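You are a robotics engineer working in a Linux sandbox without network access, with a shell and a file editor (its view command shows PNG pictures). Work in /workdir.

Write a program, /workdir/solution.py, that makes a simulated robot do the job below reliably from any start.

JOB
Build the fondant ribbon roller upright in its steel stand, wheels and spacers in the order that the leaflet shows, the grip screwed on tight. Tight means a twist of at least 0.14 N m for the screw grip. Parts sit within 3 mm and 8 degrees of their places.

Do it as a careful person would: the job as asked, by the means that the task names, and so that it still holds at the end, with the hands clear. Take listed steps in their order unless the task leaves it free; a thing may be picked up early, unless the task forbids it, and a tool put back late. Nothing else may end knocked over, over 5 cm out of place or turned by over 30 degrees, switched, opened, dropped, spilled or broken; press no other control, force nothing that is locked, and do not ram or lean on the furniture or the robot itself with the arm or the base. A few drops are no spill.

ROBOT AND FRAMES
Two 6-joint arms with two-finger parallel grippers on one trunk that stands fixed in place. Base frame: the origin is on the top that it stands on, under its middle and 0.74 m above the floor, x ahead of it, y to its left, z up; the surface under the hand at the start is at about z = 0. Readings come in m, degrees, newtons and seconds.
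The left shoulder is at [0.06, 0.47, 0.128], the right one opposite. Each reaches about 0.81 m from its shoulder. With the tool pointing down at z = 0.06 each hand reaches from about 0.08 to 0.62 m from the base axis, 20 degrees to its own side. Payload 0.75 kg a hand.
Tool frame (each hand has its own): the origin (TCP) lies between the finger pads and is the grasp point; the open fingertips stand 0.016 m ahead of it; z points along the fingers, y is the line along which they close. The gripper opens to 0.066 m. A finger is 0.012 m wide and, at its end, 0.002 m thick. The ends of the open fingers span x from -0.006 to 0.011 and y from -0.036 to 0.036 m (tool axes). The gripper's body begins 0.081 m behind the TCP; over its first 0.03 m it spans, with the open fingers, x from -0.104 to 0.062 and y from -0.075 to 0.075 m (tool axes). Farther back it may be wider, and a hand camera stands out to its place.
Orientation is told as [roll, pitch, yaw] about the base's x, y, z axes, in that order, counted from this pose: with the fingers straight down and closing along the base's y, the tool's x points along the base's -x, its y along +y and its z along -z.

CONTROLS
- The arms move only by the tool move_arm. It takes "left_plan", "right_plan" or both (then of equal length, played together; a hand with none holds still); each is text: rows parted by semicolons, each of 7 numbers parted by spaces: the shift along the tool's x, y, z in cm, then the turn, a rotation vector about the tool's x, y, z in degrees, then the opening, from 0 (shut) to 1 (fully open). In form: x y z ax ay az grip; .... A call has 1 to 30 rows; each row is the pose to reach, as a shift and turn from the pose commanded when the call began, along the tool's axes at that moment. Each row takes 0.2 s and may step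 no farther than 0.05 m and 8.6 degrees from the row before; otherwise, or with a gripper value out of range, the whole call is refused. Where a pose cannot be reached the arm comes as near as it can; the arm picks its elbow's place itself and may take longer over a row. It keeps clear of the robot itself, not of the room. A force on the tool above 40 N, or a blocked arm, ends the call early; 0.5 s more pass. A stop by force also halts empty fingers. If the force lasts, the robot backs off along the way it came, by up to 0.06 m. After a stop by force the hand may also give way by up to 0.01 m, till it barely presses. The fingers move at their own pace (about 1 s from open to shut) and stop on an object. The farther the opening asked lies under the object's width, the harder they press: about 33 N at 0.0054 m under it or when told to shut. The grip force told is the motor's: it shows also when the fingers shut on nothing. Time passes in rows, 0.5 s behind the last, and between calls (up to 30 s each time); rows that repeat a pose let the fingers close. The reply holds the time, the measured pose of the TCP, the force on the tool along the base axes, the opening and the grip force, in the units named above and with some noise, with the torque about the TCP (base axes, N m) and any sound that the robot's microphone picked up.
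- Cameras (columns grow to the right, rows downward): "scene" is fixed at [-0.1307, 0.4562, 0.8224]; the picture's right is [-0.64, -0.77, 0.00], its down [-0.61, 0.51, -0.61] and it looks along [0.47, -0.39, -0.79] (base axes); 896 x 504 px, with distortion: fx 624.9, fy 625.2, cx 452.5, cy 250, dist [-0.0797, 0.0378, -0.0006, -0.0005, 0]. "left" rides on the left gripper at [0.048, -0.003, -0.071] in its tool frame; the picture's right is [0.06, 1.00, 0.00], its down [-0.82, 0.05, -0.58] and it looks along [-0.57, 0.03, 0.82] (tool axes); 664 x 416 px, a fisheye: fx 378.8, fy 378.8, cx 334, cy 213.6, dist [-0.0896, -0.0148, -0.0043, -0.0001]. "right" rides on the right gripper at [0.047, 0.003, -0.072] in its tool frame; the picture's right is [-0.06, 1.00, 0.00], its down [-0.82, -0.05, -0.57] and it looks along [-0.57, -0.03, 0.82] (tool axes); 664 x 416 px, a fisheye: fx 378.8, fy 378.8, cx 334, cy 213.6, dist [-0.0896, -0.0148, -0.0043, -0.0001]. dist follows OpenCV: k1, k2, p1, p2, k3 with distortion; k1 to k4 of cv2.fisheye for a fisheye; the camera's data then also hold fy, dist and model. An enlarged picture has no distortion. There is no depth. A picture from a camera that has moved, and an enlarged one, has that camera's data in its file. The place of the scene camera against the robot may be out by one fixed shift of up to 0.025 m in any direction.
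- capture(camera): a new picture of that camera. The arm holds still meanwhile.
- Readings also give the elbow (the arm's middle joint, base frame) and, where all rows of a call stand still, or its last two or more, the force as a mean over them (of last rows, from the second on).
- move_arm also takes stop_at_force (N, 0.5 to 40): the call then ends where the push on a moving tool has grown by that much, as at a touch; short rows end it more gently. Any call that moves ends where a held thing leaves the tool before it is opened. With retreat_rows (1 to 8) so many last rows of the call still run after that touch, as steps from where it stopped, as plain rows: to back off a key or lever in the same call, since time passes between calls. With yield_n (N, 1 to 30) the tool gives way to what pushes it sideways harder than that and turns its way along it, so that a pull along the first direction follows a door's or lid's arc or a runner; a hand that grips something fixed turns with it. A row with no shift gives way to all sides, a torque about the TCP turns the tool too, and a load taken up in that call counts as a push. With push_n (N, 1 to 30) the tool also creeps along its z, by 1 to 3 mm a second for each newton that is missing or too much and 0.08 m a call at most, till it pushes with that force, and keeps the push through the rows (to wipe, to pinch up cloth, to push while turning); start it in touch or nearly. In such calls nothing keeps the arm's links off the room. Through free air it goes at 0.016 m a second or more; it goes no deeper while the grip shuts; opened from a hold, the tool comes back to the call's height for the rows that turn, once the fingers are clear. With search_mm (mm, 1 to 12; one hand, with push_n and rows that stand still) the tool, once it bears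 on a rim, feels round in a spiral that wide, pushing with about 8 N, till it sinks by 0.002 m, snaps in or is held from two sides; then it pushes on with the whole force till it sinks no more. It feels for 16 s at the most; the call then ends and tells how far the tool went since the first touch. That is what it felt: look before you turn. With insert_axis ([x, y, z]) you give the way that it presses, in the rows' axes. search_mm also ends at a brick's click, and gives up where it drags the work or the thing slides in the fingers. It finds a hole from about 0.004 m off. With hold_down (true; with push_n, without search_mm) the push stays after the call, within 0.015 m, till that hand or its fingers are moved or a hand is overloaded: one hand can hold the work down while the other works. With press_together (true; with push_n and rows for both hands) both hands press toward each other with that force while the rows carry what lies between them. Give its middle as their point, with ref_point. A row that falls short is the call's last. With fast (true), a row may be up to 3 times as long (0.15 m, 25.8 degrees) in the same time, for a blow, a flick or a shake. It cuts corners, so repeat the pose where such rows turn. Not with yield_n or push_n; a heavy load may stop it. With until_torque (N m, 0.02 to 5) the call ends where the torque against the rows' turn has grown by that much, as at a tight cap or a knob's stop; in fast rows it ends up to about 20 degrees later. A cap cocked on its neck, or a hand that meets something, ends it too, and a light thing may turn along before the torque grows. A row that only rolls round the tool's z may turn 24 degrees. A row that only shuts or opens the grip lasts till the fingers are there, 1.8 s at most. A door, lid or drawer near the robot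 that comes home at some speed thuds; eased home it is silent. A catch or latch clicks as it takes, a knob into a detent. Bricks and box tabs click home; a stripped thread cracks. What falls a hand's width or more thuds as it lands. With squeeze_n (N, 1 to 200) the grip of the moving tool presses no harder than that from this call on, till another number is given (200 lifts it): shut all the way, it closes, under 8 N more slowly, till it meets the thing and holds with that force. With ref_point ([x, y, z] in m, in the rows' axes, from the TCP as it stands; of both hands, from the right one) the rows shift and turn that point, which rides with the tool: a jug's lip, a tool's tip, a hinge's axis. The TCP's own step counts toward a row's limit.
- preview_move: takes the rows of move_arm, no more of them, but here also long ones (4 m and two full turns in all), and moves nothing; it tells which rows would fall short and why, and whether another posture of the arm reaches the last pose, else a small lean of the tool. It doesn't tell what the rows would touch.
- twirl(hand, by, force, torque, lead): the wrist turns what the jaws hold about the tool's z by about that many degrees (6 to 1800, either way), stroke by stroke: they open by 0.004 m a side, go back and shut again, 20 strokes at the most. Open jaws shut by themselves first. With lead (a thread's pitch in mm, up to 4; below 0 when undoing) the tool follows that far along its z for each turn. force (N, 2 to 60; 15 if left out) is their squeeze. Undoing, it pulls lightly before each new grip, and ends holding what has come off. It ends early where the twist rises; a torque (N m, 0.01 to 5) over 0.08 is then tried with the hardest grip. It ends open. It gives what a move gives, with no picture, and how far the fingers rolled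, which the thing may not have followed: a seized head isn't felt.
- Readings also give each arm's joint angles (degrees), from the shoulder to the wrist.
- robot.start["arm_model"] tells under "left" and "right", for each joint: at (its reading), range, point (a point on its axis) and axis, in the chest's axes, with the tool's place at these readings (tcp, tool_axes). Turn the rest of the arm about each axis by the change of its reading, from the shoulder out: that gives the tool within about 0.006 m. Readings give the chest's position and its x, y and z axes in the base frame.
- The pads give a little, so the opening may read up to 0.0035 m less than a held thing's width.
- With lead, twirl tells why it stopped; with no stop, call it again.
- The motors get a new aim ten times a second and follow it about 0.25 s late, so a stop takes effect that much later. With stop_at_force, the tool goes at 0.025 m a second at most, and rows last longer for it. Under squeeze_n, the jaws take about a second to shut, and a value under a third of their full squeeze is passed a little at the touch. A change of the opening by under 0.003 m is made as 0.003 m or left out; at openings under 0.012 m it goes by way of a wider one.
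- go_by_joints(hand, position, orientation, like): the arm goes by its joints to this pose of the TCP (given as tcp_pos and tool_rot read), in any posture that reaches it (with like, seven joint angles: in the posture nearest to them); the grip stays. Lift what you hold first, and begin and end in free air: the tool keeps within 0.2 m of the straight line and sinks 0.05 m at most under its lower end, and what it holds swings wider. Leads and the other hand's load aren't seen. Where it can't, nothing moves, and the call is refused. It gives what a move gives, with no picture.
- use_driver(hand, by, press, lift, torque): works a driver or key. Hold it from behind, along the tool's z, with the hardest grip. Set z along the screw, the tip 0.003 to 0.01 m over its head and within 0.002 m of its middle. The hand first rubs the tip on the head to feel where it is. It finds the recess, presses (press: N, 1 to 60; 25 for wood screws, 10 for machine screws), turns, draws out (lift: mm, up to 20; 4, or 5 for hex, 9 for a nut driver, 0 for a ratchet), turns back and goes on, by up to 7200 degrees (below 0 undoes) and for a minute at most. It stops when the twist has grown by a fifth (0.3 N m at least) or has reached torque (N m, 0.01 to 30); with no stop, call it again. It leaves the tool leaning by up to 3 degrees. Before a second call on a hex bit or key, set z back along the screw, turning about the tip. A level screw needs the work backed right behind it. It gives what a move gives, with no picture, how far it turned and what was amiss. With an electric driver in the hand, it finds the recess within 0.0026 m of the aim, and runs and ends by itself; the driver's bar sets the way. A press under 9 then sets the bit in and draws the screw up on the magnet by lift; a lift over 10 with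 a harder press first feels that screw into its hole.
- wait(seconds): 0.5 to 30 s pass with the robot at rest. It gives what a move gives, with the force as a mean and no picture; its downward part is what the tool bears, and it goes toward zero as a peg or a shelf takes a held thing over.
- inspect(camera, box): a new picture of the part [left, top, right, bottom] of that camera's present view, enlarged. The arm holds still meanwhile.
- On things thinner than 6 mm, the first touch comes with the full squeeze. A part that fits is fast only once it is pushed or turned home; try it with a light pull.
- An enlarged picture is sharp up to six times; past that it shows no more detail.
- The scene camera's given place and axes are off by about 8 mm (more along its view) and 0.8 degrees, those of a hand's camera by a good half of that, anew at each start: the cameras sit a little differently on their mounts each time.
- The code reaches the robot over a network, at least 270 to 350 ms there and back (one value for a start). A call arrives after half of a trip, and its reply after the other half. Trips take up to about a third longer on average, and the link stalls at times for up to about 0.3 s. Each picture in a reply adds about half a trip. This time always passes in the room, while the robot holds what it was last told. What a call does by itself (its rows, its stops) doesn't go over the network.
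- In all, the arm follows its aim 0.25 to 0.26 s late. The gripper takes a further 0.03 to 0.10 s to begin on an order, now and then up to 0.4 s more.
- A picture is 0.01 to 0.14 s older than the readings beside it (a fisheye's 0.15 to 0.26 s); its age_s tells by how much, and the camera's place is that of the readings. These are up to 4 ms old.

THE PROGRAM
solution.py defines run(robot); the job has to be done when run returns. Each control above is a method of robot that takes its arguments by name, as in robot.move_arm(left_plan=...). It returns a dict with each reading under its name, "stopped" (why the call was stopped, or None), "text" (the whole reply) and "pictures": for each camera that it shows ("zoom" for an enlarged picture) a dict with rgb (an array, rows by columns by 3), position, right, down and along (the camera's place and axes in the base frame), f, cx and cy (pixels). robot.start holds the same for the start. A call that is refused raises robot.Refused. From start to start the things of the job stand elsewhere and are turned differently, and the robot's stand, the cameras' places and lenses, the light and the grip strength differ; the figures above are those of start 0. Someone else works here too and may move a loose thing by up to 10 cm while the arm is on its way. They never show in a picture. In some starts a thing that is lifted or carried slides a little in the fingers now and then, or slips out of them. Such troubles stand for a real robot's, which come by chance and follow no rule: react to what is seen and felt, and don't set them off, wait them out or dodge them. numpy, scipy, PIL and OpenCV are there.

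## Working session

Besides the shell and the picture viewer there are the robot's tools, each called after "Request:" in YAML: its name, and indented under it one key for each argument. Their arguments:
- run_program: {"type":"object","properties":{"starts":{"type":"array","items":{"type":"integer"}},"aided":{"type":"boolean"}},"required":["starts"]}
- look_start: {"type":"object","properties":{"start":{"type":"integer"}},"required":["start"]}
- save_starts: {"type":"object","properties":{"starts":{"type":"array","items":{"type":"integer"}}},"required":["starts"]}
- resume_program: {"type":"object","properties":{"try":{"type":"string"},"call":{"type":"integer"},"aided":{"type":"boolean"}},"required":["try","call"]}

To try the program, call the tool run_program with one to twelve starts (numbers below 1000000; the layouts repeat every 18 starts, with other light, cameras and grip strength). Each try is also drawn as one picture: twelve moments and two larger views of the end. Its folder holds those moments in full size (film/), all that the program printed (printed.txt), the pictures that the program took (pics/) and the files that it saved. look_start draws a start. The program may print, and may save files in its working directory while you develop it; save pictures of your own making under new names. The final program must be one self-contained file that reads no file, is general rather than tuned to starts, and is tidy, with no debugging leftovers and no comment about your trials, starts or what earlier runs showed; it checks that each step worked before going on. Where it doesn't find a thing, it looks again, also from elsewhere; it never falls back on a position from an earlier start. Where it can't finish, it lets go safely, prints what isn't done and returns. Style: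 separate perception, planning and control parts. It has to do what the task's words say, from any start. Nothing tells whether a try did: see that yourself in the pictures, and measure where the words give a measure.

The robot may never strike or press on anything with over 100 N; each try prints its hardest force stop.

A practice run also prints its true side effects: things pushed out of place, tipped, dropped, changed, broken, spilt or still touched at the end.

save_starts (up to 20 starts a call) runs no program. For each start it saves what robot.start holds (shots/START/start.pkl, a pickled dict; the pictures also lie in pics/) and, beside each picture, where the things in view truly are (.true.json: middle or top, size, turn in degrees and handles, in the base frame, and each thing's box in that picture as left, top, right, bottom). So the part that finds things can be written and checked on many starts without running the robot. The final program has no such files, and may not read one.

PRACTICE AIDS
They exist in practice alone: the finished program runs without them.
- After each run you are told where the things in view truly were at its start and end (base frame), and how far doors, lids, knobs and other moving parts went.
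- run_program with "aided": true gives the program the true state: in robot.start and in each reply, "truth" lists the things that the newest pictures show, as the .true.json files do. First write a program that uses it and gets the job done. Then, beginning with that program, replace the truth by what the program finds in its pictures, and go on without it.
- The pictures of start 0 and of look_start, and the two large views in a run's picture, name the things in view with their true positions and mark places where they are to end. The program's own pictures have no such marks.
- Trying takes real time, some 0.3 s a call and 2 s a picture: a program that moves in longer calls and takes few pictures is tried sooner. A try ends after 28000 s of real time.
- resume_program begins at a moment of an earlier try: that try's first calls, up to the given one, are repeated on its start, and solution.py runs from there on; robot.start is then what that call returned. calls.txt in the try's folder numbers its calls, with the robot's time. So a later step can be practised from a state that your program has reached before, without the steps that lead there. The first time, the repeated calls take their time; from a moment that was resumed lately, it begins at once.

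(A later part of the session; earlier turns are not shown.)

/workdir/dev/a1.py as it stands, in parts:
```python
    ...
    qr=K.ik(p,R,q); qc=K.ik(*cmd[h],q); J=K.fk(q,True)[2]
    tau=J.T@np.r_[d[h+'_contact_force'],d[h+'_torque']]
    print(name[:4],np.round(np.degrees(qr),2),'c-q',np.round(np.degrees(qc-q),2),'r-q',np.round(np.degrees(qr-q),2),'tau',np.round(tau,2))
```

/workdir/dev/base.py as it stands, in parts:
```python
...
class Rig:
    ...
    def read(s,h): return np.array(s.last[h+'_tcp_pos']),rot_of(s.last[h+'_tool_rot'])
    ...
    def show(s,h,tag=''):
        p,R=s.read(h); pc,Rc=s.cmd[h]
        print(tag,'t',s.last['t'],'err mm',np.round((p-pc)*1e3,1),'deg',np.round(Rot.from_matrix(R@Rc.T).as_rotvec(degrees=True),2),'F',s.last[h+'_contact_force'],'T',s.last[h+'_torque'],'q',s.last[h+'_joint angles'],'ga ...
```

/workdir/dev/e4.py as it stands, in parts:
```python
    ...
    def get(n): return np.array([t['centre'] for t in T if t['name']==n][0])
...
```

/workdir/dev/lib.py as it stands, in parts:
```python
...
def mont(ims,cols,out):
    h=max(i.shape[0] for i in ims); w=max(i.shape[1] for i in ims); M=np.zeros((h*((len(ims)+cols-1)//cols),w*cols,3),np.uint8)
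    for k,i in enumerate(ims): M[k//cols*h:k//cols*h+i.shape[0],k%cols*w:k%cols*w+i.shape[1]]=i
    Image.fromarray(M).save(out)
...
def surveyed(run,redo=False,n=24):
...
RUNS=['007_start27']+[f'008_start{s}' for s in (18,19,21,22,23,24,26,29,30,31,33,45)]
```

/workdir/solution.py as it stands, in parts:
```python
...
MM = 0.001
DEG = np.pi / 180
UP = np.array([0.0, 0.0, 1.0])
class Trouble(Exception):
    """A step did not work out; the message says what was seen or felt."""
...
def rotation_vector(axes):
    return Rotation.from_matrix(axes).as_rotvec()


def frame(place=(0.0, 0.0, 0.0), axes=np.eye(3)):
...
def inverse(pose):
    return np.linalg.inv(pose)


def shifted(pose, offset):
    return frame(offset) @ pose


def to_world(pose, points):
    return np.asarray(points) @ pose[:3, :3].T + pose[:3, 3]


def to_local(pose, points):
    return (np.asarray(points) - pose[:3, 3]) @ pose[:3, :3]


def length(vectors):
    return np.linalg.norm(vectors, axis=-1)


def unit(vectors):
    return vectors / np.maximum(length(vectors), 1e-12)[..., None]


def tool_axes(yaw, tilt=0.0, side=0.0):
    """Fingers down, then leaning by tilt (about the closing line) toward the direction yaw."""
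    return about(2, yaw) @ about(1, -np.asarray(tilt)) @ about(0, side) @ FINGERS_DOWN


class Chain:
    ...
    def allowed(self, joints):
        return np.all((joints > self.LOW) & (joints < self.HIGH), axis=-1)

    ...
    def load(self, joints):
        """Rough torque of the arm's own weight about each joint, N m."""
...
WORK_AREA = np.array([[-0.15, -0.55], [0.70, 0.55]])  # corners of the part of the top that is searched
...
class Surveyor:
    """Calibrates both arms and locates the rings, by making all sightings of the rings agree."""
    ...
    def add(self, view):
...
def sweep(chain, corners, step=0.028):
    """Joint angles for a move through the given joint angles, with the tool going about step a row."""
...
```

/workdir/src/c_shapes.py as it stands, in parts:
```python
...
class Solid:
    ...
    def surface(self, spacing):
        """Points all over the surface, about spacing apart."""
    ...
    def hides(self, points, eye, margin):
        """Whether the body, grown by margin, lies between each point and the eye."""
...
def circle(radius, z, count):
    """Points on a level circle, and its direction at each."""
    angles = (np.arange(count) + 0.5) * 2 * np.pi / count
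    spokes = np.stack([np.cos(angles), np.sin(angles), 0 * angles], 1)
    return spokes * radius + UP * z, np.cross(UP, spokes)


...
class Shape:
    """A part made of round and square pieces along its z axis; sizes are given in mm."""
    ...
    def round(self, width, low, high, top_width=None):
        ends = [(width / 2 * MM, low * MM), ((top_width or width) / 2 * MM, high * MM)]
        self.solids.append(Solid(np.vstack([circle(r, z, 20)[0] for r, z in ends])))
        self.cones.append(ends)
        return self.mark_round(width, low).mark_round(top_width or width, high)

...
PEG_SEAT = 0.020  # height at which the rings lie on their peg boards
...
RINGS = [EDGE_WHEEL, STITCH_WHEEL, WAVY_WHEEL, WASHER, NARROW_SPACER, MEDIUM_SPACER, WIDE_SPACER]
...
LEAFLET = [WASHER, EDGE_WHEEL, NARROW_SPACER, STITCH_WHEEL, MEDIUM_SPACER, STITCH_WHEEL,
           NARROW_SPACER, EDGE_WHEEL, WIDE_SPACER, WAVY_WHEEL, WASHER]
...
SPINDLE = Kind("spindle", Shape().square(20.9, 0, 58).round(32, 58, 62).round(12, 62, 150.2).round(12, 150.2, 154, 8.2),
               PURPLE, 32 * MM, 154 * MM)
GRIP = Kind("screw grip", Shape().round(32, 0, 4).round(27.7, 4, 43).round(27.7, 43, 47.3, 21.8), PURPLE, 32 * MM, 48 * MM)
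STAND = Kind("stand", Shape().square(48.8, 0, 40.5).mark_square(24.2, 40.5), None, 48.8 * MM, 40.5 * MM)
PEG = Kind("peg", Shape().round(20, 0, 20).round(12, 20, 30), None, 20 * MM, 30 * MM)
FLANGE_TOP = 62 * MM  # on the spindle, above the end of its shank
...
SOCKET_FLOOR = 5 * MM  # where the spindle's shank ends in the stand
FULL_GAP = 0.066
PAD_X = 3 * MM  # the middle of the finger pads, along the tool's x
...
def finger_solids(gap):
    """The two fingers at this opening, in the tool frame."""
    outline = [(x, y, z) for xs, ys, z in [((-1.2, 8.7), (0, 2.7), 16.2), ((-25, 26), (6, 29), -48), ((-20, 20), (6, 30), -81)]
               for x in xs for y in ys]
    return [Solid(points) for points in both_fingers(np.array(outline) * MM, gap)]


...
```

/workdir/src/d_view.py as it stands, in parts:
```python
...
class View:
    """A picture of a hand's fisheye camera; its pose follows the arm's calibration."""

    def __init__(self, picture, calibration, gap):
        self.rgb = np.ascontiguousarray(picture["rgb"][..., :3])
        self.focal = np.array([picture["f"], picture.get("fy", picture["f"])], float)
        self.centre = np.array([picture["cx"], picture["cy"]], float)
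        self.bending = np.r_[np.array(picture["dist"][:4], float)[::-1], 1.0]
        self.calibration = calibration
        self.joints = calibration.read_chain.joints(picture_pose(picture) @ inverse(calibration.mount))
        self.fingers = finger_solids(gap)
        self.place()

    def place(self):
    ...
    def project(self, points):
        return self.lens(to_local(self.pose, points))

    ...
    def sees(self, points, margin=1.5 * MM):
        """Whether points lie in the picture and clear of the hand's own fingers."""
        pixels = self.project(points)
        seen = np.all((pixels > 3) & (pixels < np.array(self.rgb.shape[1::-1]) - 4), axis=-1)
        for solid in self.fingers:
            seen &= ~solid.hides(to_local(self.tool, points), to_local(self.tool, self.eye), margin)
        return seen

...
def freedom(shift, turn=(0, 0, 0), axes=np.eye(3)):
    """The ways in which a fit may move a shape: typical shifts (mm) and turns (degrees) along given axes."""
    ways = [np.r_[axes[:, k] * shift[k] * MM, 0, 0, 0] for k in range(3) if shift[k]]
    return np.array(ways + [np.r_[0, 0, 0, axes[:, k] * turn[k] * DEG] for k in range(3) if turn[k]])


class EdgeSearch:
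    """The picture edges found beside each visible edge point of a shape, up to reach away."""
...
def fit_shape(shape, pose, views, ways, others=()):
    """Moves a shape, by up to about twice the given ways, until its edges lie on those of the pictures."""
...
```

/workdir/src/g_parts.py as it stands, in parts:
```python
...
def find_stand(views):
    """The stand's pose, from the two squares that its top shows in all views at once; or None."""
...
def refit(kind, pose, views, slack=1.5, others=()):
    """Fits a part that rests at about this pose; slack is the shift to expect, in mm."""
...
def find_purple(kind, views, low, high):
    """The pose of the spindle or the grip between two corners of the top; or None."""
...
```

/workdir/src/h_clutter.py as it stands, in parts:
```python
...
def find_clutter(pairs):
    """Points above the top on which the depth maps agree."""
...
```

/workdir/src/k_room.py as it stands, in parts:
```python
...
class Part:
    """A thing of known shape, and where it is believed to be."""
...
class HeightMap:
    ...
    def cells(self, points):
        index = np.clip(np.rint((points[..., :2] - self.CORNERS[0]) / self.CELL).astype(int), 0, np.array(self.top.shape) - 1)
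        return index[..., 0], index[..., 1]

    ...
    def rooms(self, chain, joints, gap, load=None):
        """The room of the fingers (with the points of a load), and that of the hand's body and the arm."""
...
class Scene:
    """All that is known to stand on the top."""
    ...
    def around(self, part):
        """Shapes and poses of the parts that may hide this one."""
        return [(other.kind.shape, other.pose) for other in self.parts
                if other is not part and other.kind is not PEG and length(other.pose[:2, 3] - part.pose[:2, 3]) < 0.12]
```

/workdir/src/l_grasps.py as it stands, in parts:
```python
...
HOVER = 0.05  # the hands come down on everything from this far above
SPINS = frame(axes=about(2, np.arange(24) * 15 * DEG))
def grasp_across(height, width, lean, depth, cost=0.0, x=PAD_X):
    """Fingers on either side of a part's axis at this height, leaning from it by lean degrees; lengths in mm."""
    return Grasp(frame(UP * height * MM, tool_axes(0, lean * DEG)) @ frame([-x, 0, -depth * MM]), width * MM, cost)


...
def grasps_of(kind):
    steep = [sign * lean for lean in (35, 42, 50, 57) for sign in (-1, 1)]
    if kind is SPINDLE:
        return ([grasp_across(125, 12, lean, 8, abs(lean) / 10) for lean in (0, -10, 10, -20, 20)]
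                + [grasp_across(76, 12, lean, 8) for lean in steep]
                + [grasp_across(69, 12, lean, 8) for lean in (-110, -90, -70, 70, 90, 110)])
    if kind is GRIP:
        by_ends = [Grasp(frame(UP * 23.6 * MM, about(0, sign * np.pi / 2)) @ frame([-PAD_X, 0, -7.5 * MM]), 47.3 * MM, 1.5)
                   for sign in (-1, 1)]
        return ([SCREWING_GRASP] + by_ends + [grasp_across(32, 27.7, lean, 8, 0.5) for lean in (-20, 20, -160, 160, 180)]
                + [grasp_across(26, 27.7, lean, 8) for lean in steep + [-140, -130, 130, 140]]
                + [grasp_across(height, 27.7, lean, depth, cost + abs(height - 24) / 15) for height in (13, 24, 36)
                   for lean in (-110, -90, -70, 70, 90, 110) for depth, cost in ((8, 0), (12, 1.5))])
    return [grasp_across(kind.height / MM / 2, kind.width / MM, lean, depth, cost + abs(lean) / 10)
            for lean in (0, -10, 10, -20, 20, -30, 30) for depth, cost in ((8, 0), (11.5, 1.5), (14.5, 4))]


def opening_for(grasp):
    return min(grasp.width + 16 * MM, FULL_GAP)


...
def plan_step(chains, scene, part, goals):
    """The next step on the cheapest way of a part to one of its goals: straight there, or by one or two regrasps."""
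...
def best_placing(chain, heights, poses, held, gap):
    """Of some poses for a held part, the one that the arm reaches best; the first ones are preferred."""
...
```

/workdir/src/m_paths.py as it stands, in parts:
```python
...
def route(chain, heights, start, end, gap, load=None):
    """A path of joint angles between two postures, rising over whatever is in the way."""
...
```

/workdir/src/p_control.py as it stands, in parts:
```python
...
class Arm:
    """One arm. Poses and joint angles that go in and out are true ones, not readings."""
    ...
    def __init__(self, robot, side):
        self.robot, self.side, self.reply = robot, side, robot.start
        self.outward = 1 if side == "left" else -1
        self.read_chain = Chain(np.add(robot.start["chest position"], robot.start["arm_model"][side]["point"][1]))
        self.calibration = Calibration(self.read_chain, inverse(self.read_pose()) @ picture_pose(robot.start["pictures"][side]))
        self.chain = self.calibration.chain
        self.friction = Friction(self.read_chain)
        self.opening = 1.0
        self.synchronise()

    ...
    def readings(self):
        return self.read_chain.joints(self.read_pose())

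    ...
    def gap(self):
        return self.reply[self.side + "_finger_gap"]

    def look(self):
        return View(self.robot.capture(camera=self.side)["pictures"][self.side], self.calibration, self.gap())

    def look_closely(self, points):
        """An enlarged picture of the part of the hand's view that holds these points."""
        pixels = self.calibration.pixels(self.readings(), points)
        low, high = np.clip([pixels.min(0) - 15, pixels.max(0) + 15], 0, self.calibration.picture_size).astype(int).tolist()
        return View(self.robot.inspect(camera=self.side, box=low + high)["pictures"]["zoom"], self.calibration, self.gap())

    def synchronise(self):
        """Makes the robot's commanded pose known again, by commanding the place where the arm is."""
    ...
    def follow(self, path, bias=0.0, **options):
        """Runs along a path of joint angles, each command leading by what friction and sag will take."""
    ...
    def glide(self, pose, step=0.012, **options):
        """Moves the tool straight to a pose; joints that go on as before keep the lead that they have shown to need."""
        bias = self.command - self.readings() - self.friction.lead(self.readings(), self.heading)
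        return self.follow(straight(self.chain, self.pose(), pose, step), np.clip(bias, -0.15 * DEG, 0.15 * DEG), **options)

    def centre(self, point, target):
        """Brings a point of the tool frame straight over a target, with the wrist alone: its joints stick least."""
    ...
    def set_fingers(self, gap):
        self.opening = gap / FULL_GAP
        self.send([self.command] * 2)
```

```bash
cd /workdir && python - <<'E'
p='/workdir/src/p_control.py'; s=open(p).read()
s=s.replace('''        pixels = self.calibration.pixels(self.readings(), points)
        low, high = np.clip([pixels.min(0) - 15, pixels.max(0) + 15], 0, self.calibration.picture_size).astype(int).tolist()
''','''        pixels = self.outlook(self.joints()).project(points)
        low, high = np.clip([pixels.min(0) - 15, pixels.max(0) + 15], 0, self.first_view.rgb.shape[1::-1]).astype(int).tolist()
''')
s=s.replace('''    def look_closely(''','''    def outlook(self, joints):
        """A view without a picture of its own: it tells what the camera would see in this posture."""
        view = copy.copy(self.first_view)
        view.joints, view.fingers = joints - self.calibration.offsets, finger_solids(self.gap())
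        view.place()
        return view

    def look_closely(''')
s=s.replace('''        self.friction = Friction''','''        self.first_view = View(robot.start["pictures"][side], self.calibration, self.gap())
        self.friction = Friction''')
open(p,'w').write(s)
p='/workdir/src/d_view.py'; s=open(p).read()
s=s.replace('''        self.bending = np.r_[np.array(picture["dist"][:4], float)[::-1], 1.0]''','''        self.bending = np.r_[np.array(picture.get("dist", self.PINHOLE)[:4], float)[::-1], 1.0]''')
s=s.replace('''arm's calibration."""

    def __init__(self, picture''','''arm's calibration."""

    PINHOLE = [1 / 3, 2 / 15, 17 / 315, 62 / 2835]  # the tangent's series: an enlarged picture as a fisheye's

    def __init__(self, picture''')
open(p,'w').write(s)
p='/workdir/src/c_shapes.py'; s=open(p).read()
s=s.replace('''PEG = Kind''','''ROD_TIP = Shape().round(12, -3.8, 0, 8.2)
PEG = Kind''')
open(p,'w').write(s)
p='/workdir/src/l_grasps.py'; s=open(p).read()
s=s.replace("[grasp_across(125, 12, lean, 8, abs(lean) / 10) for lean in (0, -10, 10, -20, 20)]","[grasp_across(height, 12, lean, 8, cost + abs(lean) / 10)\n                 for height, cost in ((110, 0), (132, 1)) for lean in (0, -10, 10, -20, 20)]")
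open(p,'w').write(s)
E
cat > src/n_looks.py <<'E'
# ----------------------------------------------------------------------------
# Planning: where to look from
# ----------------------------------------------------------------------------

SIGHT = np.array([-np.sin(27 * DEG), 0, np.cos(27 * DEG)])  # the middle of the camera's clear view, in the tool frame

# Survey stations of the left arm (mirrored for the right one): the aim's offset from the middle of the work,
# and the tool's yaw, tilt and side lean in degrees. They differ widely so that they pin down the arm's errors.
STATIONS = [(0.0, -0.09, -110, 7, 4), (0.03, 0.21, -81, -16, -11), (-0.02, -0.1, -82, -16, 18),
            (0.12, 0.11, -102, 20, -14), (0.01, 0.1, 10, 4, -7), (0.0, -0.15, 41, -28, -1)]


def station_postures(arm, middle, station):
    """Two postures a sidestep apart, high over everything, that look at a station's aim; none if out of reach."""
    dx, dy, yaw, tilt, side = station
    axes = tool_axes(arm.outward * yaw * DEG, tilt * DEG, arm.outward * side * DEG)
    sight = axes @ SIGHT
    place = middle + [dx, arm.outward * dy, 0] - sight * 0.33 / max(-sight[2], 0.6) - axes @ arm.calibration.mount[:3, 3]
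    place = np.array([min(place[0], 0.42), place[1], max(place[2], 0.245)])
    for _ in range(30):
        joints = arm.chain.joints(frame(place + np.outer([-0.022, 0.022], axes[:, 1]), axes))
        if arm.chain.allowed(joints).all() and np.all(joints[:, 2] > 30 * DEG) and length(place[:2]) > 0.2:
            return list(joints)
        place[:2] += 0.012 * unit([0.25, 0.42 * arm.outward] - place[:2])
    return []


def parking_posture(arm):
    return arm.chain.joints(frame([0.26, 0.5 * arm.outward, 0.30], tool_axes(0)))


def lookout(arm, tool, shape, held, points):
    """The tool pose next to this one from which the camera sees points past the held part."""
    back = -unit(tool[:3, 0] * [1, 1, 0])
    options = []
    for rise, aside in itertools.product((0.015, 0.03, 0.05), np.arange(-0.02, 0.06, 0.004)):
        pose = shifted(tool, UP * rise + back * aside)
        joints = arm.chain.joints(pose)
        if arm.chain.allowed(joints):
            view = arm.outlook(joints)
            seen = view.sees(points)
            for solid in shape.solids:
                seen &= ~solid.hides(to_local(pose @ held, points), to_local(pose @ held, view.eye), MM)
            options.append((seen.mean() - 3 * np.hypot(rise, aside), pose))
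    return max(options, key=lambda option: option[0], default=(0, tool))[1]


E
cat > src/s_job.py <<'E'
# ----------------------------------------------------------------------------
# The job
# ----------------------------------------------------------------------------


class Job:
    def __init__(self, robot):
        self.robot = robot
        self.arms = [Arm(robot, side) for side in ("left", "right")]
        self.scene = self.busy = None

    # Getting about

    def travel(self, arm, joints, load=None):
        """Brings one arm to a posture, after parking the other one."""
        if self.busy not in (None, arm):
            self.park(self.busy)
        self.busy = arm
        if self.scene is None:
            path = sweep(arm.chain, [arm.joints(), joints])
        elif load is None:
            path = route(arm.chain, self.scene.heights(), arm.joints(), joints, max(arm.gap(), arm.opening * FULL_GAP))
        else:
            part, held = load
            points = to_world(held, np.vstack([solid.surface(10 * MM) for solid in part.kind.shape.solids]))
            path = route(arm.chain, self.scene.heights(without=part), arm.joints(), joints, arm.gap(), points)
        stopped = arm.follow(path)
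        if stopped:
            raise Trouble(f"the {arm.side} arm was stopped on its way: {stopped}")

    def park(self, arm):
        self.travel(arm, parking_posture(arm))
        self.busy = None

    # Looking round

    def look_from(self, arm, middle, station):
        views = []
        for joints in station_postures(arm, middle, station):
            self.travel(arm, joints)
            views.append(arm.look())
        return views

    def survey(self):
        """Calibrates the arms, and finds the stand, all parts and the clutter."""
        surveyor, pairs = Surveyor([arm.calibration for arm in self.arms]), []
        middle = np.array([0.28, 0.0, PEG_SEAT])

        def visit(arm, middle, station):
            views = self.look_from(arm, middle, station)
            pairs.extend([views] * bool(views))
            for view in views:
                surveyor.add(view)

        for arm in self.arms:
            self.park(arm)
        for arm in self.arms:
            visit(arm, middle, STATIONS[0])
        for arm in self.arms[::-1]:
            known = [mark.place for mark in surveyor.landmarks if len(mark.seen) > 1]
            middle = (np.min(known, 0) + np.max(known, 0)) / 2 if len(known) > 4 else middle
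            for station in STATIONS[1:]:
                visit(arm, middle, station)
        further = [(x, y, yaw) for yaw in (-45, 30) for y in (0.3, 0.1, -0.1, -0.3) for x in (0.42, 0.2, 0.0)]
        while True:
            rings = surveyor.rings()
            found = [find_stand(surveyor.views)] + [find_purple(kind, surveyor.views, *WORK_AREA) for kind in (SPINDLE, GRIP)]
            if len(rings) == len(LEAFLET) and all(pose is not None for pose in found):
                break
            if not further:
                raise Trouble("the stand or some of the parts were not found")
            for x, y, yaw in further[:6]:
                visit(self.arms[y < 0], np.array([x, y, PEG_SEAT]), (0, 0, yaw, -15, 0))
            further = further[6:]
        self.scene = Scene(find_clutter(pairs), *found, [Part(mark.kind, frame(mark.place)) for mark in rings])

    # Taking and putting down

    def take(self, part, goals):
        """Picks up a part for the next step toward its goals; returns the arm, the part's pose in the hand and the step."""
        step = plan_step([arm.chain for arm in self.arms], self.scene, part, goals)
        arm = self.arms[step.arm]
        arm.opening = opening_for(step.grasp) / FULL_GAP
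        self.travel(arm, arm.chain.joints(shifted(step.tool, UP * HOVER)))
        held = inverse(step.tool) @ part.pose
        view = arm.look()
        fit = refit(part.kind, part.pose, [view], 2.5, self.scene.around(part))
        trace("take", view, part.kind.shape, fit, part.pose, arm=arm.side, width=step.grasp.width, rest=step.rest is not None)
        if fit.support < 0.3:
            raise Trouble(f"the {part.kind.name} is not where it was")
        tool = fit.pose @ inverse(held)
        if abs(part.pose[2, 2]) > np.cos(5 * DEG):
            tool = shifted(step.tool, fit.pose[:3, 3] - part.pose[:3, 3])
        part.pose = fit.pose
        pinch = np.array([PAD_X, 0, 8 * MM])
        arm.glide(shifted(tool, UP * 0.015))
        arm.centre(pinch, to_world(tool, pinch))
        arm.glide(shifted(arm.pose(), to_world(tool, pinch) - to_world(arm.pose(), pinch)), 0.005)
        arm.centre(pinch, to_world(tool, pinch))
        trace("at", miss=(to_world(arm.pose(), pinch) - to_world(tool, pinch)) / MM)
        arm.set_fingers(0.0)
        held = inverse(arm.pose()) @ part.pose
        trace("shut", gap=arm.gap(), force=arm.reply[arm.side + "_grip_force"])
        arm.glide(shifted(arm.pose(), UP * HOVER), 0.008)
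        if abs(arm.gap() - step.grasp.width) > 6 * MM:
            raise Trouble(f"the fingers did not get the {part.kind.name}")
        return arm, held, step

    def in_hand(self, view, part, held):
        turn = (1.5, 4, 7 * (part.kind is SPINDLE))
        pivot = frame([PAD_X, 0, 8 * MM])
        ways = freedom((2, 0.5, 1.5), turn, view.tool[:3, :3])
        ways[:, :3] += np.cross(ways[:, 3:], (view.tool @ held)[:3, 3] - (view.tool @ pivot)[:3, 3])
        fit = fit_shape(part.kind.shape, view.tool @ held, [view], ways)
        trace("hand", view, part.kind.shape, fit, view.tool @ held)
        if fit.support < 0.3:
            raise Trouble(f"the {part.kind.name} is not in the fingers as it was")
        return inverse(view.tool) @ fit.pose

    def let_go(self, arm, step, rise=HOVER):
        arm.set_fingers(opening_for(step.grasp))
        arm.glide(shifted(arm.pose(), UP * rise))

    def put_down(self, arm, part, held, step):
        heights = self.scene.heights(without=part)
        goal = best_placing(arm.chain, heights, [step.rest @ SPINS], held, opening_for(step.grasp))
        self.travel(arm, arm.chain.joints(shifted(goal @ inverse(held), UP * HOVER)), (part, held))
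        held = self.in_hand(arm.look(), part, held)
        goal = best_placing(arm.chain, heights, [step.rest @ SPINS], held, opening_for(step.grasp))
        arm.glide(shifted(goal @ inverse(held), UP * 0.01))
        arm.glide(shifted(goal @ inverse(held), -UP * MM), 0.003)
        part.pose = shifted(goal, ((arm.pose() @ held)[:3, 3] - goal[:3, 3]) * [1, 1, 0])
        trace("down", miss=((arm.pose() @ held)[:3, 3] - goal[:3, 3]) / MM)
        self.let_go(arm, step)

    def fetch(self, part, goals):
        """Gets a part into a hand that can bring it to a goal, putting it down to take it otherwise where need be."""
        for _ in range(5):
            arm, held, step = self.take(part, goals)
            if step.rest is None:
                return arm, held, step
            self.put_down(arm, part, held, step)
        raise Trouble(f"the {part.kind.name} could not be taken the right way")

    # Building

    def seat_spindle(self):
        spindle, stand = self.scene.spindle, self.scene.stand
        goals = [stand.pose @ frame(UP * (SOCKET_FLOOR + drop * MM)) for drop in (1, 8, 15)]
        arm, held, step = self.fetch(spindle, goals)
        goal = best_placing(arm.chain, self.scene.heights(without=spindle), np.array(goals)[:, None] @ SPINS[::6], held, opening_for(step.grasp))
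        over = frame(np.r_[goal[:2, 3], STAND.height + 6 * MM], goal[:3, :3])
        rim = to_world(stand.pose, circle(0.03, STAND.height, 12)[0])
        self.travel(arm, arm.chain.joints(lookout(arm, over @ inverse(held), SPINDLE.shape, held, rim)), (spindle, held))
        held = self.in_hand(arm.look(), spindle, held)
        view = arm.look_closely(np.vstack([rim, to_world(arm.pose() @ held, circle(0.018, FLANGE_TOP, 8)[0])]))
        held = self.in_hand(view, spindle, held)
        fit = fit_shape(STAND.shape, stand.pose, [view], freedom((1.5, 1.5, 0), (0, 0, 1)), [(SPINDLE.shape, view.tool @ held)])
        trace("stand", view, STAND.shape, fit, stand.pose)
        over, goal = (fit.pose @ inverse(stand.pose) @ pose for pose in (over, goal))
        arm.glide(over @ inverse(held), 0.008)
        arm.centre(held[:3, 3], over[:3, 3])
        trace("over", miss=((arm.pose() @ held)[:3, 3] - over[:3, 3]) / MM, turn=rotation_vector((arm.pose() @ held @ inverse(over))[:3, :3]) / DEG)
        stopped = arm.glide(shifted(arm.pose(), goal[:3, 3] - (arm.pose() @ held)[:3, 3]), 0.004, stop_at_force=15)
        trace("in", stopped=stopped, miss=((arm.pose() @ held)[:3, 3] - goal[:3, 3]) / MM)
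        spindle.pose = frame(np.r_[goal[:2, 3], SOCKET_FLOOR], goal[:3, :3])
        self.let_go(arm, step, 0.08)
        view = arm.look()
        fit = fit_shape(SPINDLE.shape, spindle.pose, [view], freedom((1, 1, 2), (0.7, 0.7, 0)), self.scene.around(spindle))
        trace("seated", view, SPINDLE.shape, fit, spindle.pose)

    def over_rod(self, arm, part, held, goal):
        """Brings a held part's hole to just over the rod's tip; returns its pose in the hand."""
        tip = to_world(self.scene.spindle.pose, UP * SPINDLE.height)
        over = frame(tip + UP * 5 * MM, goal[:3, :3])
        rim = tip + circle(9 * MM, -2 * MM, 12)[0]
        self.travel(arm, arm.chain.joints(lookout(arm, over @ inverse(held), part.kind.shape, held, rim)), (part, held))
        view = arm.look()
        held = self.in_hand(view, part, held)
        fit = fit_shape(ROD_TIP, frame(tip), [view], freedom((2, 2, 0)), [(part.kind.shape, view.tool @ held)])
        trace("tip", view, ROD_TIP, fit, frame(tip))
        over = frame(fit.pose[:3, 3] + UP * 5 * MM, goal[:3, :3])
        arm.glide(shifted(over @ inverse(held), UP * 6 * MM), 0.008)
        arm.glide(over @ inverse(held), 0.004)
        arm.centre(held[:3, 3], over[:3, 3])
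        trace("over", miss=((arm.pose() @ held)[:3, 3] - over[:3, 3]) / MM, turn=rotation_vector((arm.pose() @ held @ inverse(over))[:3, :3]) / DEG)
        return held

    def stack_top(self):
        return self.scene.spindle.pose @ frame(UP * (FLANGE_TOP + sum(ring.kind.height for ring in self.scene.stack)))

    def add_ring(self, kind):
        scene = self.scene
        ring = next(ring for ring in scene.loose_rings if ring.kind is kind)
        goals = [self.stack_top() @ frame(UP * drop * MM) for drop in (3, 7, 11, 15, 20, 26, 33)]
        arm, held, step = self.fetch(ring, goals)
        goal = best_placing(arm.chain, scene.heights(without=ring), np.array(goals)[:, None] @ SPINS, held, opening_for(step.grasp))
        held = self.over_rod(arm, ring, held, goal)
        sink = goal[2, 3] - (arm.pose() @ held)[2, 3]
        stopped = arm.glide(shifted(arm.pose(), UP * sink), 0.004, stop_at_force=15)
        trace("in", stopped=stopped, miss=((arm.pose() @ held)[:3, 3] - goal[:3, 3]) / MM, drop=(goal[2, 3] - self.stack_top()[2, 3]) / MM,
              force=arm.reply[arm.side + "_contact_force"])
        ring.pose = self.stack_top()
        scene.loose_rings.remove(ring)
        scene.stack.append(ring)
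        self.let_go(arm, step, 0.035 - sink)
        view = arm.look()
        fit = fit_shape(kind.shape, ring.pose, [view], freedom((1.5, 1.5, 1.5)), [(SPINDLE.shape, scene.spindle.pose)])
        trace("stacked", view, kind.shape, fit, ring.pose)

    def screw_on_grip(self):
        scene, grip = self.scene, self.scene.grip
        goals = [scene.spindle.pose @ frame(UP * (SPINDLE.height - 3 * MM))]
        arm, held, step = self.fetch(grip, goals)
        goal = best_placing(arm.chain, scene.heights(without=grip), np.array(goals)[:, None] @ SPINS, held, opening_for(step.grasp))
        held = self.over_rod(arm, grip, held, goal)
        checkpoint(self, "over", locals())
        stopped = arm.glide(shifted(arm.pose(), UP * (goal[2, 3] - 2 * MM - (arm.pose() @ held)[2, 3])), 0.002)
        trace("in", stopped=stopped, miss=((arm.pose() @ held)[:3, 3] - goal[:3, 3]) / MM, force=arm.reply[arm.side + "_contact_force"])
        for _ in range(3):
            arm.reply = self.robot.twirl(hand=arm.side, by=1800, lead=2.0, torque=0.2)
            trace("twirl", stopped=arm.reply["stopped"], text=arm.reply["text"][:600], miss=((arm.pose() @ held)[:3, 3] - goal[:3, 3]) / MM)
            if arm.reply["stopped"]:
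                break
        arm.opening = 1.0
        arm.synchronise()
        grip.pose = self.stack_top()
        self.let_go(arm, step)

    def steps(self):
        return ([("look round", self.survey), ("seat the spindle in the stand", self.seat_spindle)]
                + [(f"put on ring {k + 1} ({kind.name})", functools.partial(self.add_ring, kind)) for k, kind in enumerate(LEAFLET)]
                + [("screw on the grip", self.screw_on_grip)])


E
cat > dev/harness.py <<'E'
import pickle as _pk, time as _tm, os as _os, traceback as _tb
np.set_printoptions(linewidth=200,suppress=True,precision=1)
_R=None; _N=[0]
class _P(_pk.Pickler):
    def persistent_id(s,o):
        if isinstance(o,Logged): return ('robot',)
        if isinstance(o,type) and globals().get(o.__name__) is o and o.__module__==Job.__module__: return ('g',o.__name__)
        if isinstance(o,Kind): return ('g',next(k for k,v in globals().items() if v is o))
class _U(_pk.Unpickler):
    def persistent_load(s,p): return _R if p[0]=='robot' else globals()[p[1]]
def checkpoint(job,tag,extra={}):
    for a in job.arms: a.reply={k:v for k,v in a.reply.items() if k!='pictures'}
    extra={k:v for k,v in extra.items() if k in('arm','held','goal','step')}
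    n=_R.base+_R.calls(); _P(open(f'ck_{n}_{tag}.pkl','wb')).dump((job,extra,n,_R.st)); print(f'== {tag} call {n} t={_R.t:.0f}')
def trace(tag,view=None,shape=None,fit=None,before=None,**kw):
    s=''
    if view is not None:
        _N[0]+=1; d=fit.pose@inverse(before)
        s=f'#{_N[0]} sup {fit.support:.2f}/{fit.count} moved {(fit.pose[:3,3]-before[:3,3])/MM} {rotation_vector(d[:3,:3])/DEG}'
        P=view.project(EdgeSearch(shape,fit.pose,[view],.002,()).points); P=P if len(P) else view.project(fit.pose[:3,3])[None]
        c=(P.min(0)+P.max(0))/2; r=max((P.max(0)-P.min(0)).max()*.75,45); k=150/r
        im=cv2.warpAffine(view.rgb,np.array([[k,0,150-k*c[0]],[0,k,150-k*c[1]]]),(300,300),flags=cv2.INTER_CUBIC)
        for u,v in (P-c)*k+150: cv2.circle(im,(int(round(u)),int(round(v))),1,(255,0,0),-1)
        cv2.putText(im,f'{_N[0]} {tag} {fit.support:.2f}',(3,14),0,.5,(0,160,0),2); cv2.imwrite(f'tr_{_N[0]:03d}.jpg',im[...,::-1])
        _R.note(tag,n=_N[0],pose=fit.pose,before=before,tool=view.tool,cam=view.pose,support=fit.support)
    print(f' {tag} {s} '+' '.join(f'{k}={round(v,4) if isinstance(v,float) else v}' for k,v in kw.items()))
class Logged:
    def __init__(s,r): s._r=r; s.start=r.start; s.Refused=r.Refused; s.st=s.strip(r.start); s.log=[('start',{},s.st)]; s.t=0; s.base=0
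    def strip(s,r):
        d={k:v for k,v in r.items() if k!='pictures'}
        d['pictures']={c:{k:v for k,v in p.items() if k!='rgb'} for c,p in r.get('pictures',{}).items()}
        return d
    def calls(s): return sum(e[0] not in('note','start') for e in s.log)
    def note(s,tag,**kw): s.log.append(('note',dict(tag=tag,**kw),{'pictures':{}}))
    def save(s): _pk.dump(s.log,open('log.pkl','wb'))
    def __getattr__(s,name):
        def f(**kw):
            t=_tm.time(); r=getattr(s._r,name)(**kw); d=s.strip(r); d['real']=_tm.time()-t; s.t=d.get('t',s.t); s.log.append((name,kw,d)); return r
        return f
def restore(path):
    job,extra,n,st=_U(open(path,'rb')).load(); _R.base=n; _R.st=st; _R.log[0]=('start',{},st); return job,extra
def run(robot):
    global _R
    cv2.setNumThreads(1); _R=Logged(robot)
    try: dev_run(_R)
    except Exception: print(_tb.format_exc()[-900:])
    finally: _R.save(); print('cpu',round(_tm.process_time()),'t',_R.t)
def dev_run(robot):
    job=restore(RESUME)[0] if RESUME else Job(robot)
    for k,(name,act) in enumerate(job.steps()):
        if k<FIRST: continue
        if k>LAST: break
        act(); checkpoint(job,str(k))
E
cat > dev/mk.sh <<'E'
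#!/bin/bash
# usage: mk.sh [first last resume-file extra.py]
cd /workdir
{ cat src/[a-y]_*.py dev/harness.py; echo "FIRST,LAST,RESUME=${1:-0},${2:-99},'${3}'"; [ -n "$4" ] && cat $4; } > solution.py
python -m py_compile solution.py
E
chmod +x dev/mk.sh
cat > dev/t18.py <<'E'
exec(open('/workdir/dev/lib.py').read())
import os
def scene_of(run):
    R=surveyed(run); f=f'/tmp/scene_{run}.pkl'
    if not os.path.exists(f):
        pickle.dump((find_clutter(list(zip(R.views[::2],R.views[1::2]))),find_stand(R.views),*[find_purple(k,R.views,*WORK_AREA) for k in(SPINDLE,GRIP)]),open(f,'wb'))
    d=pickle.load(open(f,'rb')); K={k.name:k for k in RINGS}
    return R,Scene(*d,[Part(K[n],frame(p)) for n,p in R.rings])
def show(S,st,part,ch):
    z=part.pose[:3,2]; H=S.heights(); q=ch[st.arm].joints(st.tool); r=H.rooms(ch[st.arm],q[None],opening_for(st.grasp))
    return f"{'LR'[st.arm]}{np.arccos(-st.tool[2,2])/DEG:.0f}°w{st.grasp.width*1000:.0f}[{r[0][0]*1000:.0f},{r[1][0]*1000:.0f}]"+('' if st.rest is None else f"→({st.rest[0,3]:.2f},{st.rest[1,3]:.2f},{'up' if st.rest[2,2]>.9 else 'lie'})")
if __name__=='__main__':
  for run in RUNS[int(sys.argv[1])::2]:
    R,S=scene_of(run); ch=[c.chain for c in R.cal.values()]; t=time.time(); print(run,[np.round(to_local(R.W,to_world(p.pose,UP*p.kind.height/2)),3).tolist() for p in(S.spindle,S.grip)])
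    def go(part,goals):
        out=[]
        try:
            for _ in range(4):
                st=plan_step(ch,S,part,goals); out.append(show(S,st,part,ch))
                if st.rest is None: break
                part.pose=st.rest
        except Trouble as e: out.append(str(e))
        return ' '.join(out)
    print('  spindle',go(S.spindle,[S.stand.pose@frame(UP*(SOCKET_FLOOR+d*MM)) for d in(1,8,15)])); S.spindle.pose=S.stand.pose@frame(UP*SOCKET_FLOOR)
    z=FLANGE_TOP; o=[]
    for k in LEAFLET:
        r=next((r for r in S.loose_rings if r.kind is k),None)
        if r is None: continue
        o.append(go(r,[S.spindle.pose@frame(UP*(z+d*MM)) for d in(3,7,11,15,20,26,33)])); r.pose=S.spindle.pose@frame(UP*z); z+=k.height; S.loose_rings.remove(r)
    print('  rings',' | '.join(o))
    print('  grip',go(S.grip,[S.spindle.pose@frame(UP*.151)]),f'{time.time()-t:.1f}s')
E
export OMP_NUM_THREADS=1 OPENBLAS_NUM_THREADS=1; (python dev/t18.py 0 > /tmp/o0 2>&1 & python dev/t18.py 1 > /tmp/o1 2>&1; wait); cat /tmp/o0 /tmp/o1
```

```text
007_start27 [[0.365, 0.149, 0.077], [0.123, 0.109, 0.016]]
  spindle L0°w12[7,28]
  rings L0°w34[0,28] | L10°w52[2,28] | no hand has room to move the narrow spacer | no hand has room to move the stitch wheel | L20°w28[0,28] | no hand has room to move the stitch wheel | L0°w28[0,14] | L0°w52[0,28] | L0°w28[2,28] | L0°w52[2,28] | L0°w34[2,28]
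  grip L37°w28[0,28]→(0.10,0.18,up) L0°w28[7,28] 31.6s
008_start19 [[0.118, 0.202, 0.077], [0.494, 0.074, 0.015]]
  spindle L0°w12[4,28]
  rings no hand has room to move the washer | L20°w52[0,28] | no hand has room to move the narrow spacer | no hand has room to move the stitch wheel | L10°w28[2,28] | no hand has room to move the stitch wheel | R20°w28[0,28] | L20°w52[0,28] | R20°w28[2,28] | L0°w52[0,28] | no hand has room to move the washer
  grip no hand has room to move the screw grip 41.6s
008_start22 [[0.411, 0.125, 0.077], [0.503, 0.057, 0.015]]
  spindle L0°w12[4,28]
  rings no hand has room to move the washer | L20°w52[2,28] | no hand has room to move the narrow spacer | no hand has room to move the stitch wheel | L0°w28[2,28] | no hand has room to move the stitch wheel | L30°w28[2,28] | L0°w52[0,20] | no hand has room to move the wide spacer | no hand has room to move the wavy wheel | no hand has room to move the washer
  grip no hand has room to move the screw grip 36.6s
008_start24 [[0.433, 0.097, 0.016], [0.359, 0.14, 0.016]]
  spindle R42°w12[0,20]
  rings L10°w34[0,28] | no hand has room to move the edge wheel | no hand has room to move the narrow spacer | L0°w49[0,28] | L0°w28[0,28] | no hand has room to move the narrow spacer | no hand has room to move the edge wheel | L10°w28[0,20] | L0°w52[2,28] | L10°w34[0,10]
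  grip no hand has room to move the screw grip 34.6s
008_start29 [[0.279, -0.092, 0.077], [0.183, -0.276, 0.015]]
  spindle R0°w12[7,28]
  rings no hand has room to move the washer | R0°w52[0,28] | no hand has room to move the narrow spacer | no hand has room to move the stitch wheel | R0°w28[2,14] | L30°w49[2,28] | R0°w28[0,28] | L30°w52[0,20] | R0°w28[0,28] | no hand has room to move the wavy wheel | R10°w34[0,28]
  grip R41°w28[0,20]→(0.14,-0.08,up) R0°w28[7,28] 41.5s
008_start31 [[0.433, 0.104, 0.087], [0.135, -0.252, 0.015]]
  spindle L10°w12[7,28]
  rings R0°w34[0,28] | no hand has room to move the edge wheel | no hand has room to move the narrow spacer | no hand has room to move the stitch wheel | no hand has room to move the medium spacer | no hand has room to move the stitch wheel | R20°w28[2,28] | L20°w52[0,28] | R0°w28[0,28] | L10°w52[0,28] | R0°w34[2,14]
  grip R43°w28[0,14]→(0.12,-0.12,up) R0°w28[7,28] 38.4s
008_start45 [[0.365, 0.149, 0.077], [0.123, 0.109, 0.015]]
  spindle L0°w12[7,28]
  rings no hand has room to move the washer | no hand has room to move the edge wheel | R30°w28[2,28] | no hand has room to move the stitch wheel | L10°w28[0,28] | L0°w49[0,28] | L20°w28[0,28] | L10°w52[0,28] | no hand has room to move the wide spacer | L0°w52[0,28] | L0°w34[0,14]
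  grip L3°w28[2,28]→(0.08,0.22,lie) L51°w28[4,20]→(0.06,0.22,up) L0°w28[7,28] 40.5s
/workdir/dev/t18.py:11: RuntimeWarning: invalid value encountered in arccos
  return f"{'LR'[st.arm]}{np.arccos(-st.tool[2,2])/DEG:.0f}°w{st.grasp.width*1000:.0f}[{r[0][0]*1000:.0f},{r[1][0]*1000:.0f}]"+('' if st.rest is None else f"→({st.rest[0,3]:.2f},{st.rest[1,3]:.2f},{'up' if st.rest[2,2]>.9 else 'lie'})")
008_start18 [[0.47, 0.339, 0.077], [0.306, -0.006, 0.016]]
  spindle L0°w12[4,28]
  rings no hand has room to move the washer | L0°w52[2,28] | R10°w28[0,20] | no hand has room to move the stitch wheel | L0°w28[2,20] | no hand has room to move the stitch wheel | L20°w28[0,28] | L0°w52[0,28] | R20°w28[2,28] | L0°w52[0,28] | L10°w34[2,20]
  grip no hand has room to move the screw grip 33.6s
008_start21 [[0.185, 0.041, 0.077], [0.338, -0.161, 0.018]]
  spindle L0°w12[7,28]
  rings L30°w34[0,28] | L0°w52[0,28] | L10°w28[0,28] | L0°w49[0,28] | no hand has room to move the medium spacer | L10°w49[0,28] | L10°w28[4,28] | L0°w52[0,28] | L20°w28[2,20] | L0°w52[2,28] | L0°w34[2,28]
  grip no hand has room to move the screw grip 26.3s
008_start23 [[0.172, 0.276, 0.077], [0.305, 0.093, 0.015]]
  spindle L0°w12[7,28]
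  rings no hand has room to move the washer | L0°w52[0,20] | no hand has room to move the narrow spacer | L0°w49[0,28] | no hand has room to move the medium spacer | L0°w49[2,28] | L20°w28[0,28] | L10°w52[2,28] | no hand has room to move the wide spacer | L0°w52[2,28] | L0°w34[0,20]
  grip no hand has room to move the screw grip 33.6s
008_start26 [[-0.037, 0.19, 0.017], [0.384, -0.186, 0.015]]
  spindle no hand has room to move the spindle
  rings R0°w34[0,28] | L10°w52[0,28] | no hand has room to move the narrow spacer | no hand has room to move the stitch wheel | no hand has room to move the medium spacer | no hand has room to move the stitch wheel | no hand has room to move the narrow spacer | L0°w52[0,28] | R20°w28[0,28] | L0°w52[0,28] | no hand has room to move the washer
  grip no hand has room to move the screw grip 35.3s
008_start30 [[0.428, 0.024, 0.087], [0.432, -0.085, 0.017]]
  spindle R50°w12[4,28]
  rings R0°w34[2,20] | R0°w52[2,28] | R0°w28[0,28] | no hand has room to move the stitch wheel | R0°w28[0,20] | L0°w49[0,20] | R0°w28[2,28] | L30°w52[0,28] | R10°w28[2,28] | no hand has room to move the wavy wheel | no hand has room to move the washer
  grip R4°w28[0,14]→(0.08,-0.24,lie) R43°w28[4,20]→(0.14,-0.22,up) R0°w28[7,28] 48.3s
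008_start33 [[0.194, -0.004, 0.077], [0.348, -0.228, 0.014]]
  spindle Lnan°w12[7,28]
  rings no hand has room to move the washer | L0°w52[0,28] | no hand has room to move the narrow spacer | no hand has room to move the stitch wheel | R10°w28[2,28] | no hand has room to move the stitch wheel | R0°w28[0,28] | no hand has room to move the edge wheel | R10°w28[0,28] | L0°w52[0,28] | no hand has room to move the washer
  grip no hand has room to move the screw grip 33.2s
```

```bash
cd /workdir && export OMP_NUM_THREADS=1 OPENBLAS_NUM_THREADS=1 && cat > dev/t19.py <<'E'
exec(open('/workdir/dev/t18.py').read().split("if __name__")[0])
def hmimg(H,x=(-.12,.6),y=(-.42,.45),k=2):
    i0,j0=H.cells(np.array([x[0],y[0]])); i1,j1=H.cells(np.array([x[1],y[1]])); T=H.top[i0:i1,j0:j1]
    im=cv2.applyColorMap(np.uint8(np.clip(np.sqrt(T/.2)*255,0,255)),cv2.COLORMAP_TURBO)[...,::-1].copy(); im[T==0]=0
    return cv2.resize(im[::-1,::-1],None,fx=k,fy=k,interpolation=0)
if __name__=='__main__': mont([hmimg(scene_of(r)[1].heights()) for r in sys.argv[1:]],2,'/tmp/m.png')
E
python dev/t19.py 008_start18 008_start19 008_start26 008_start21
```

```text
(no output)
```

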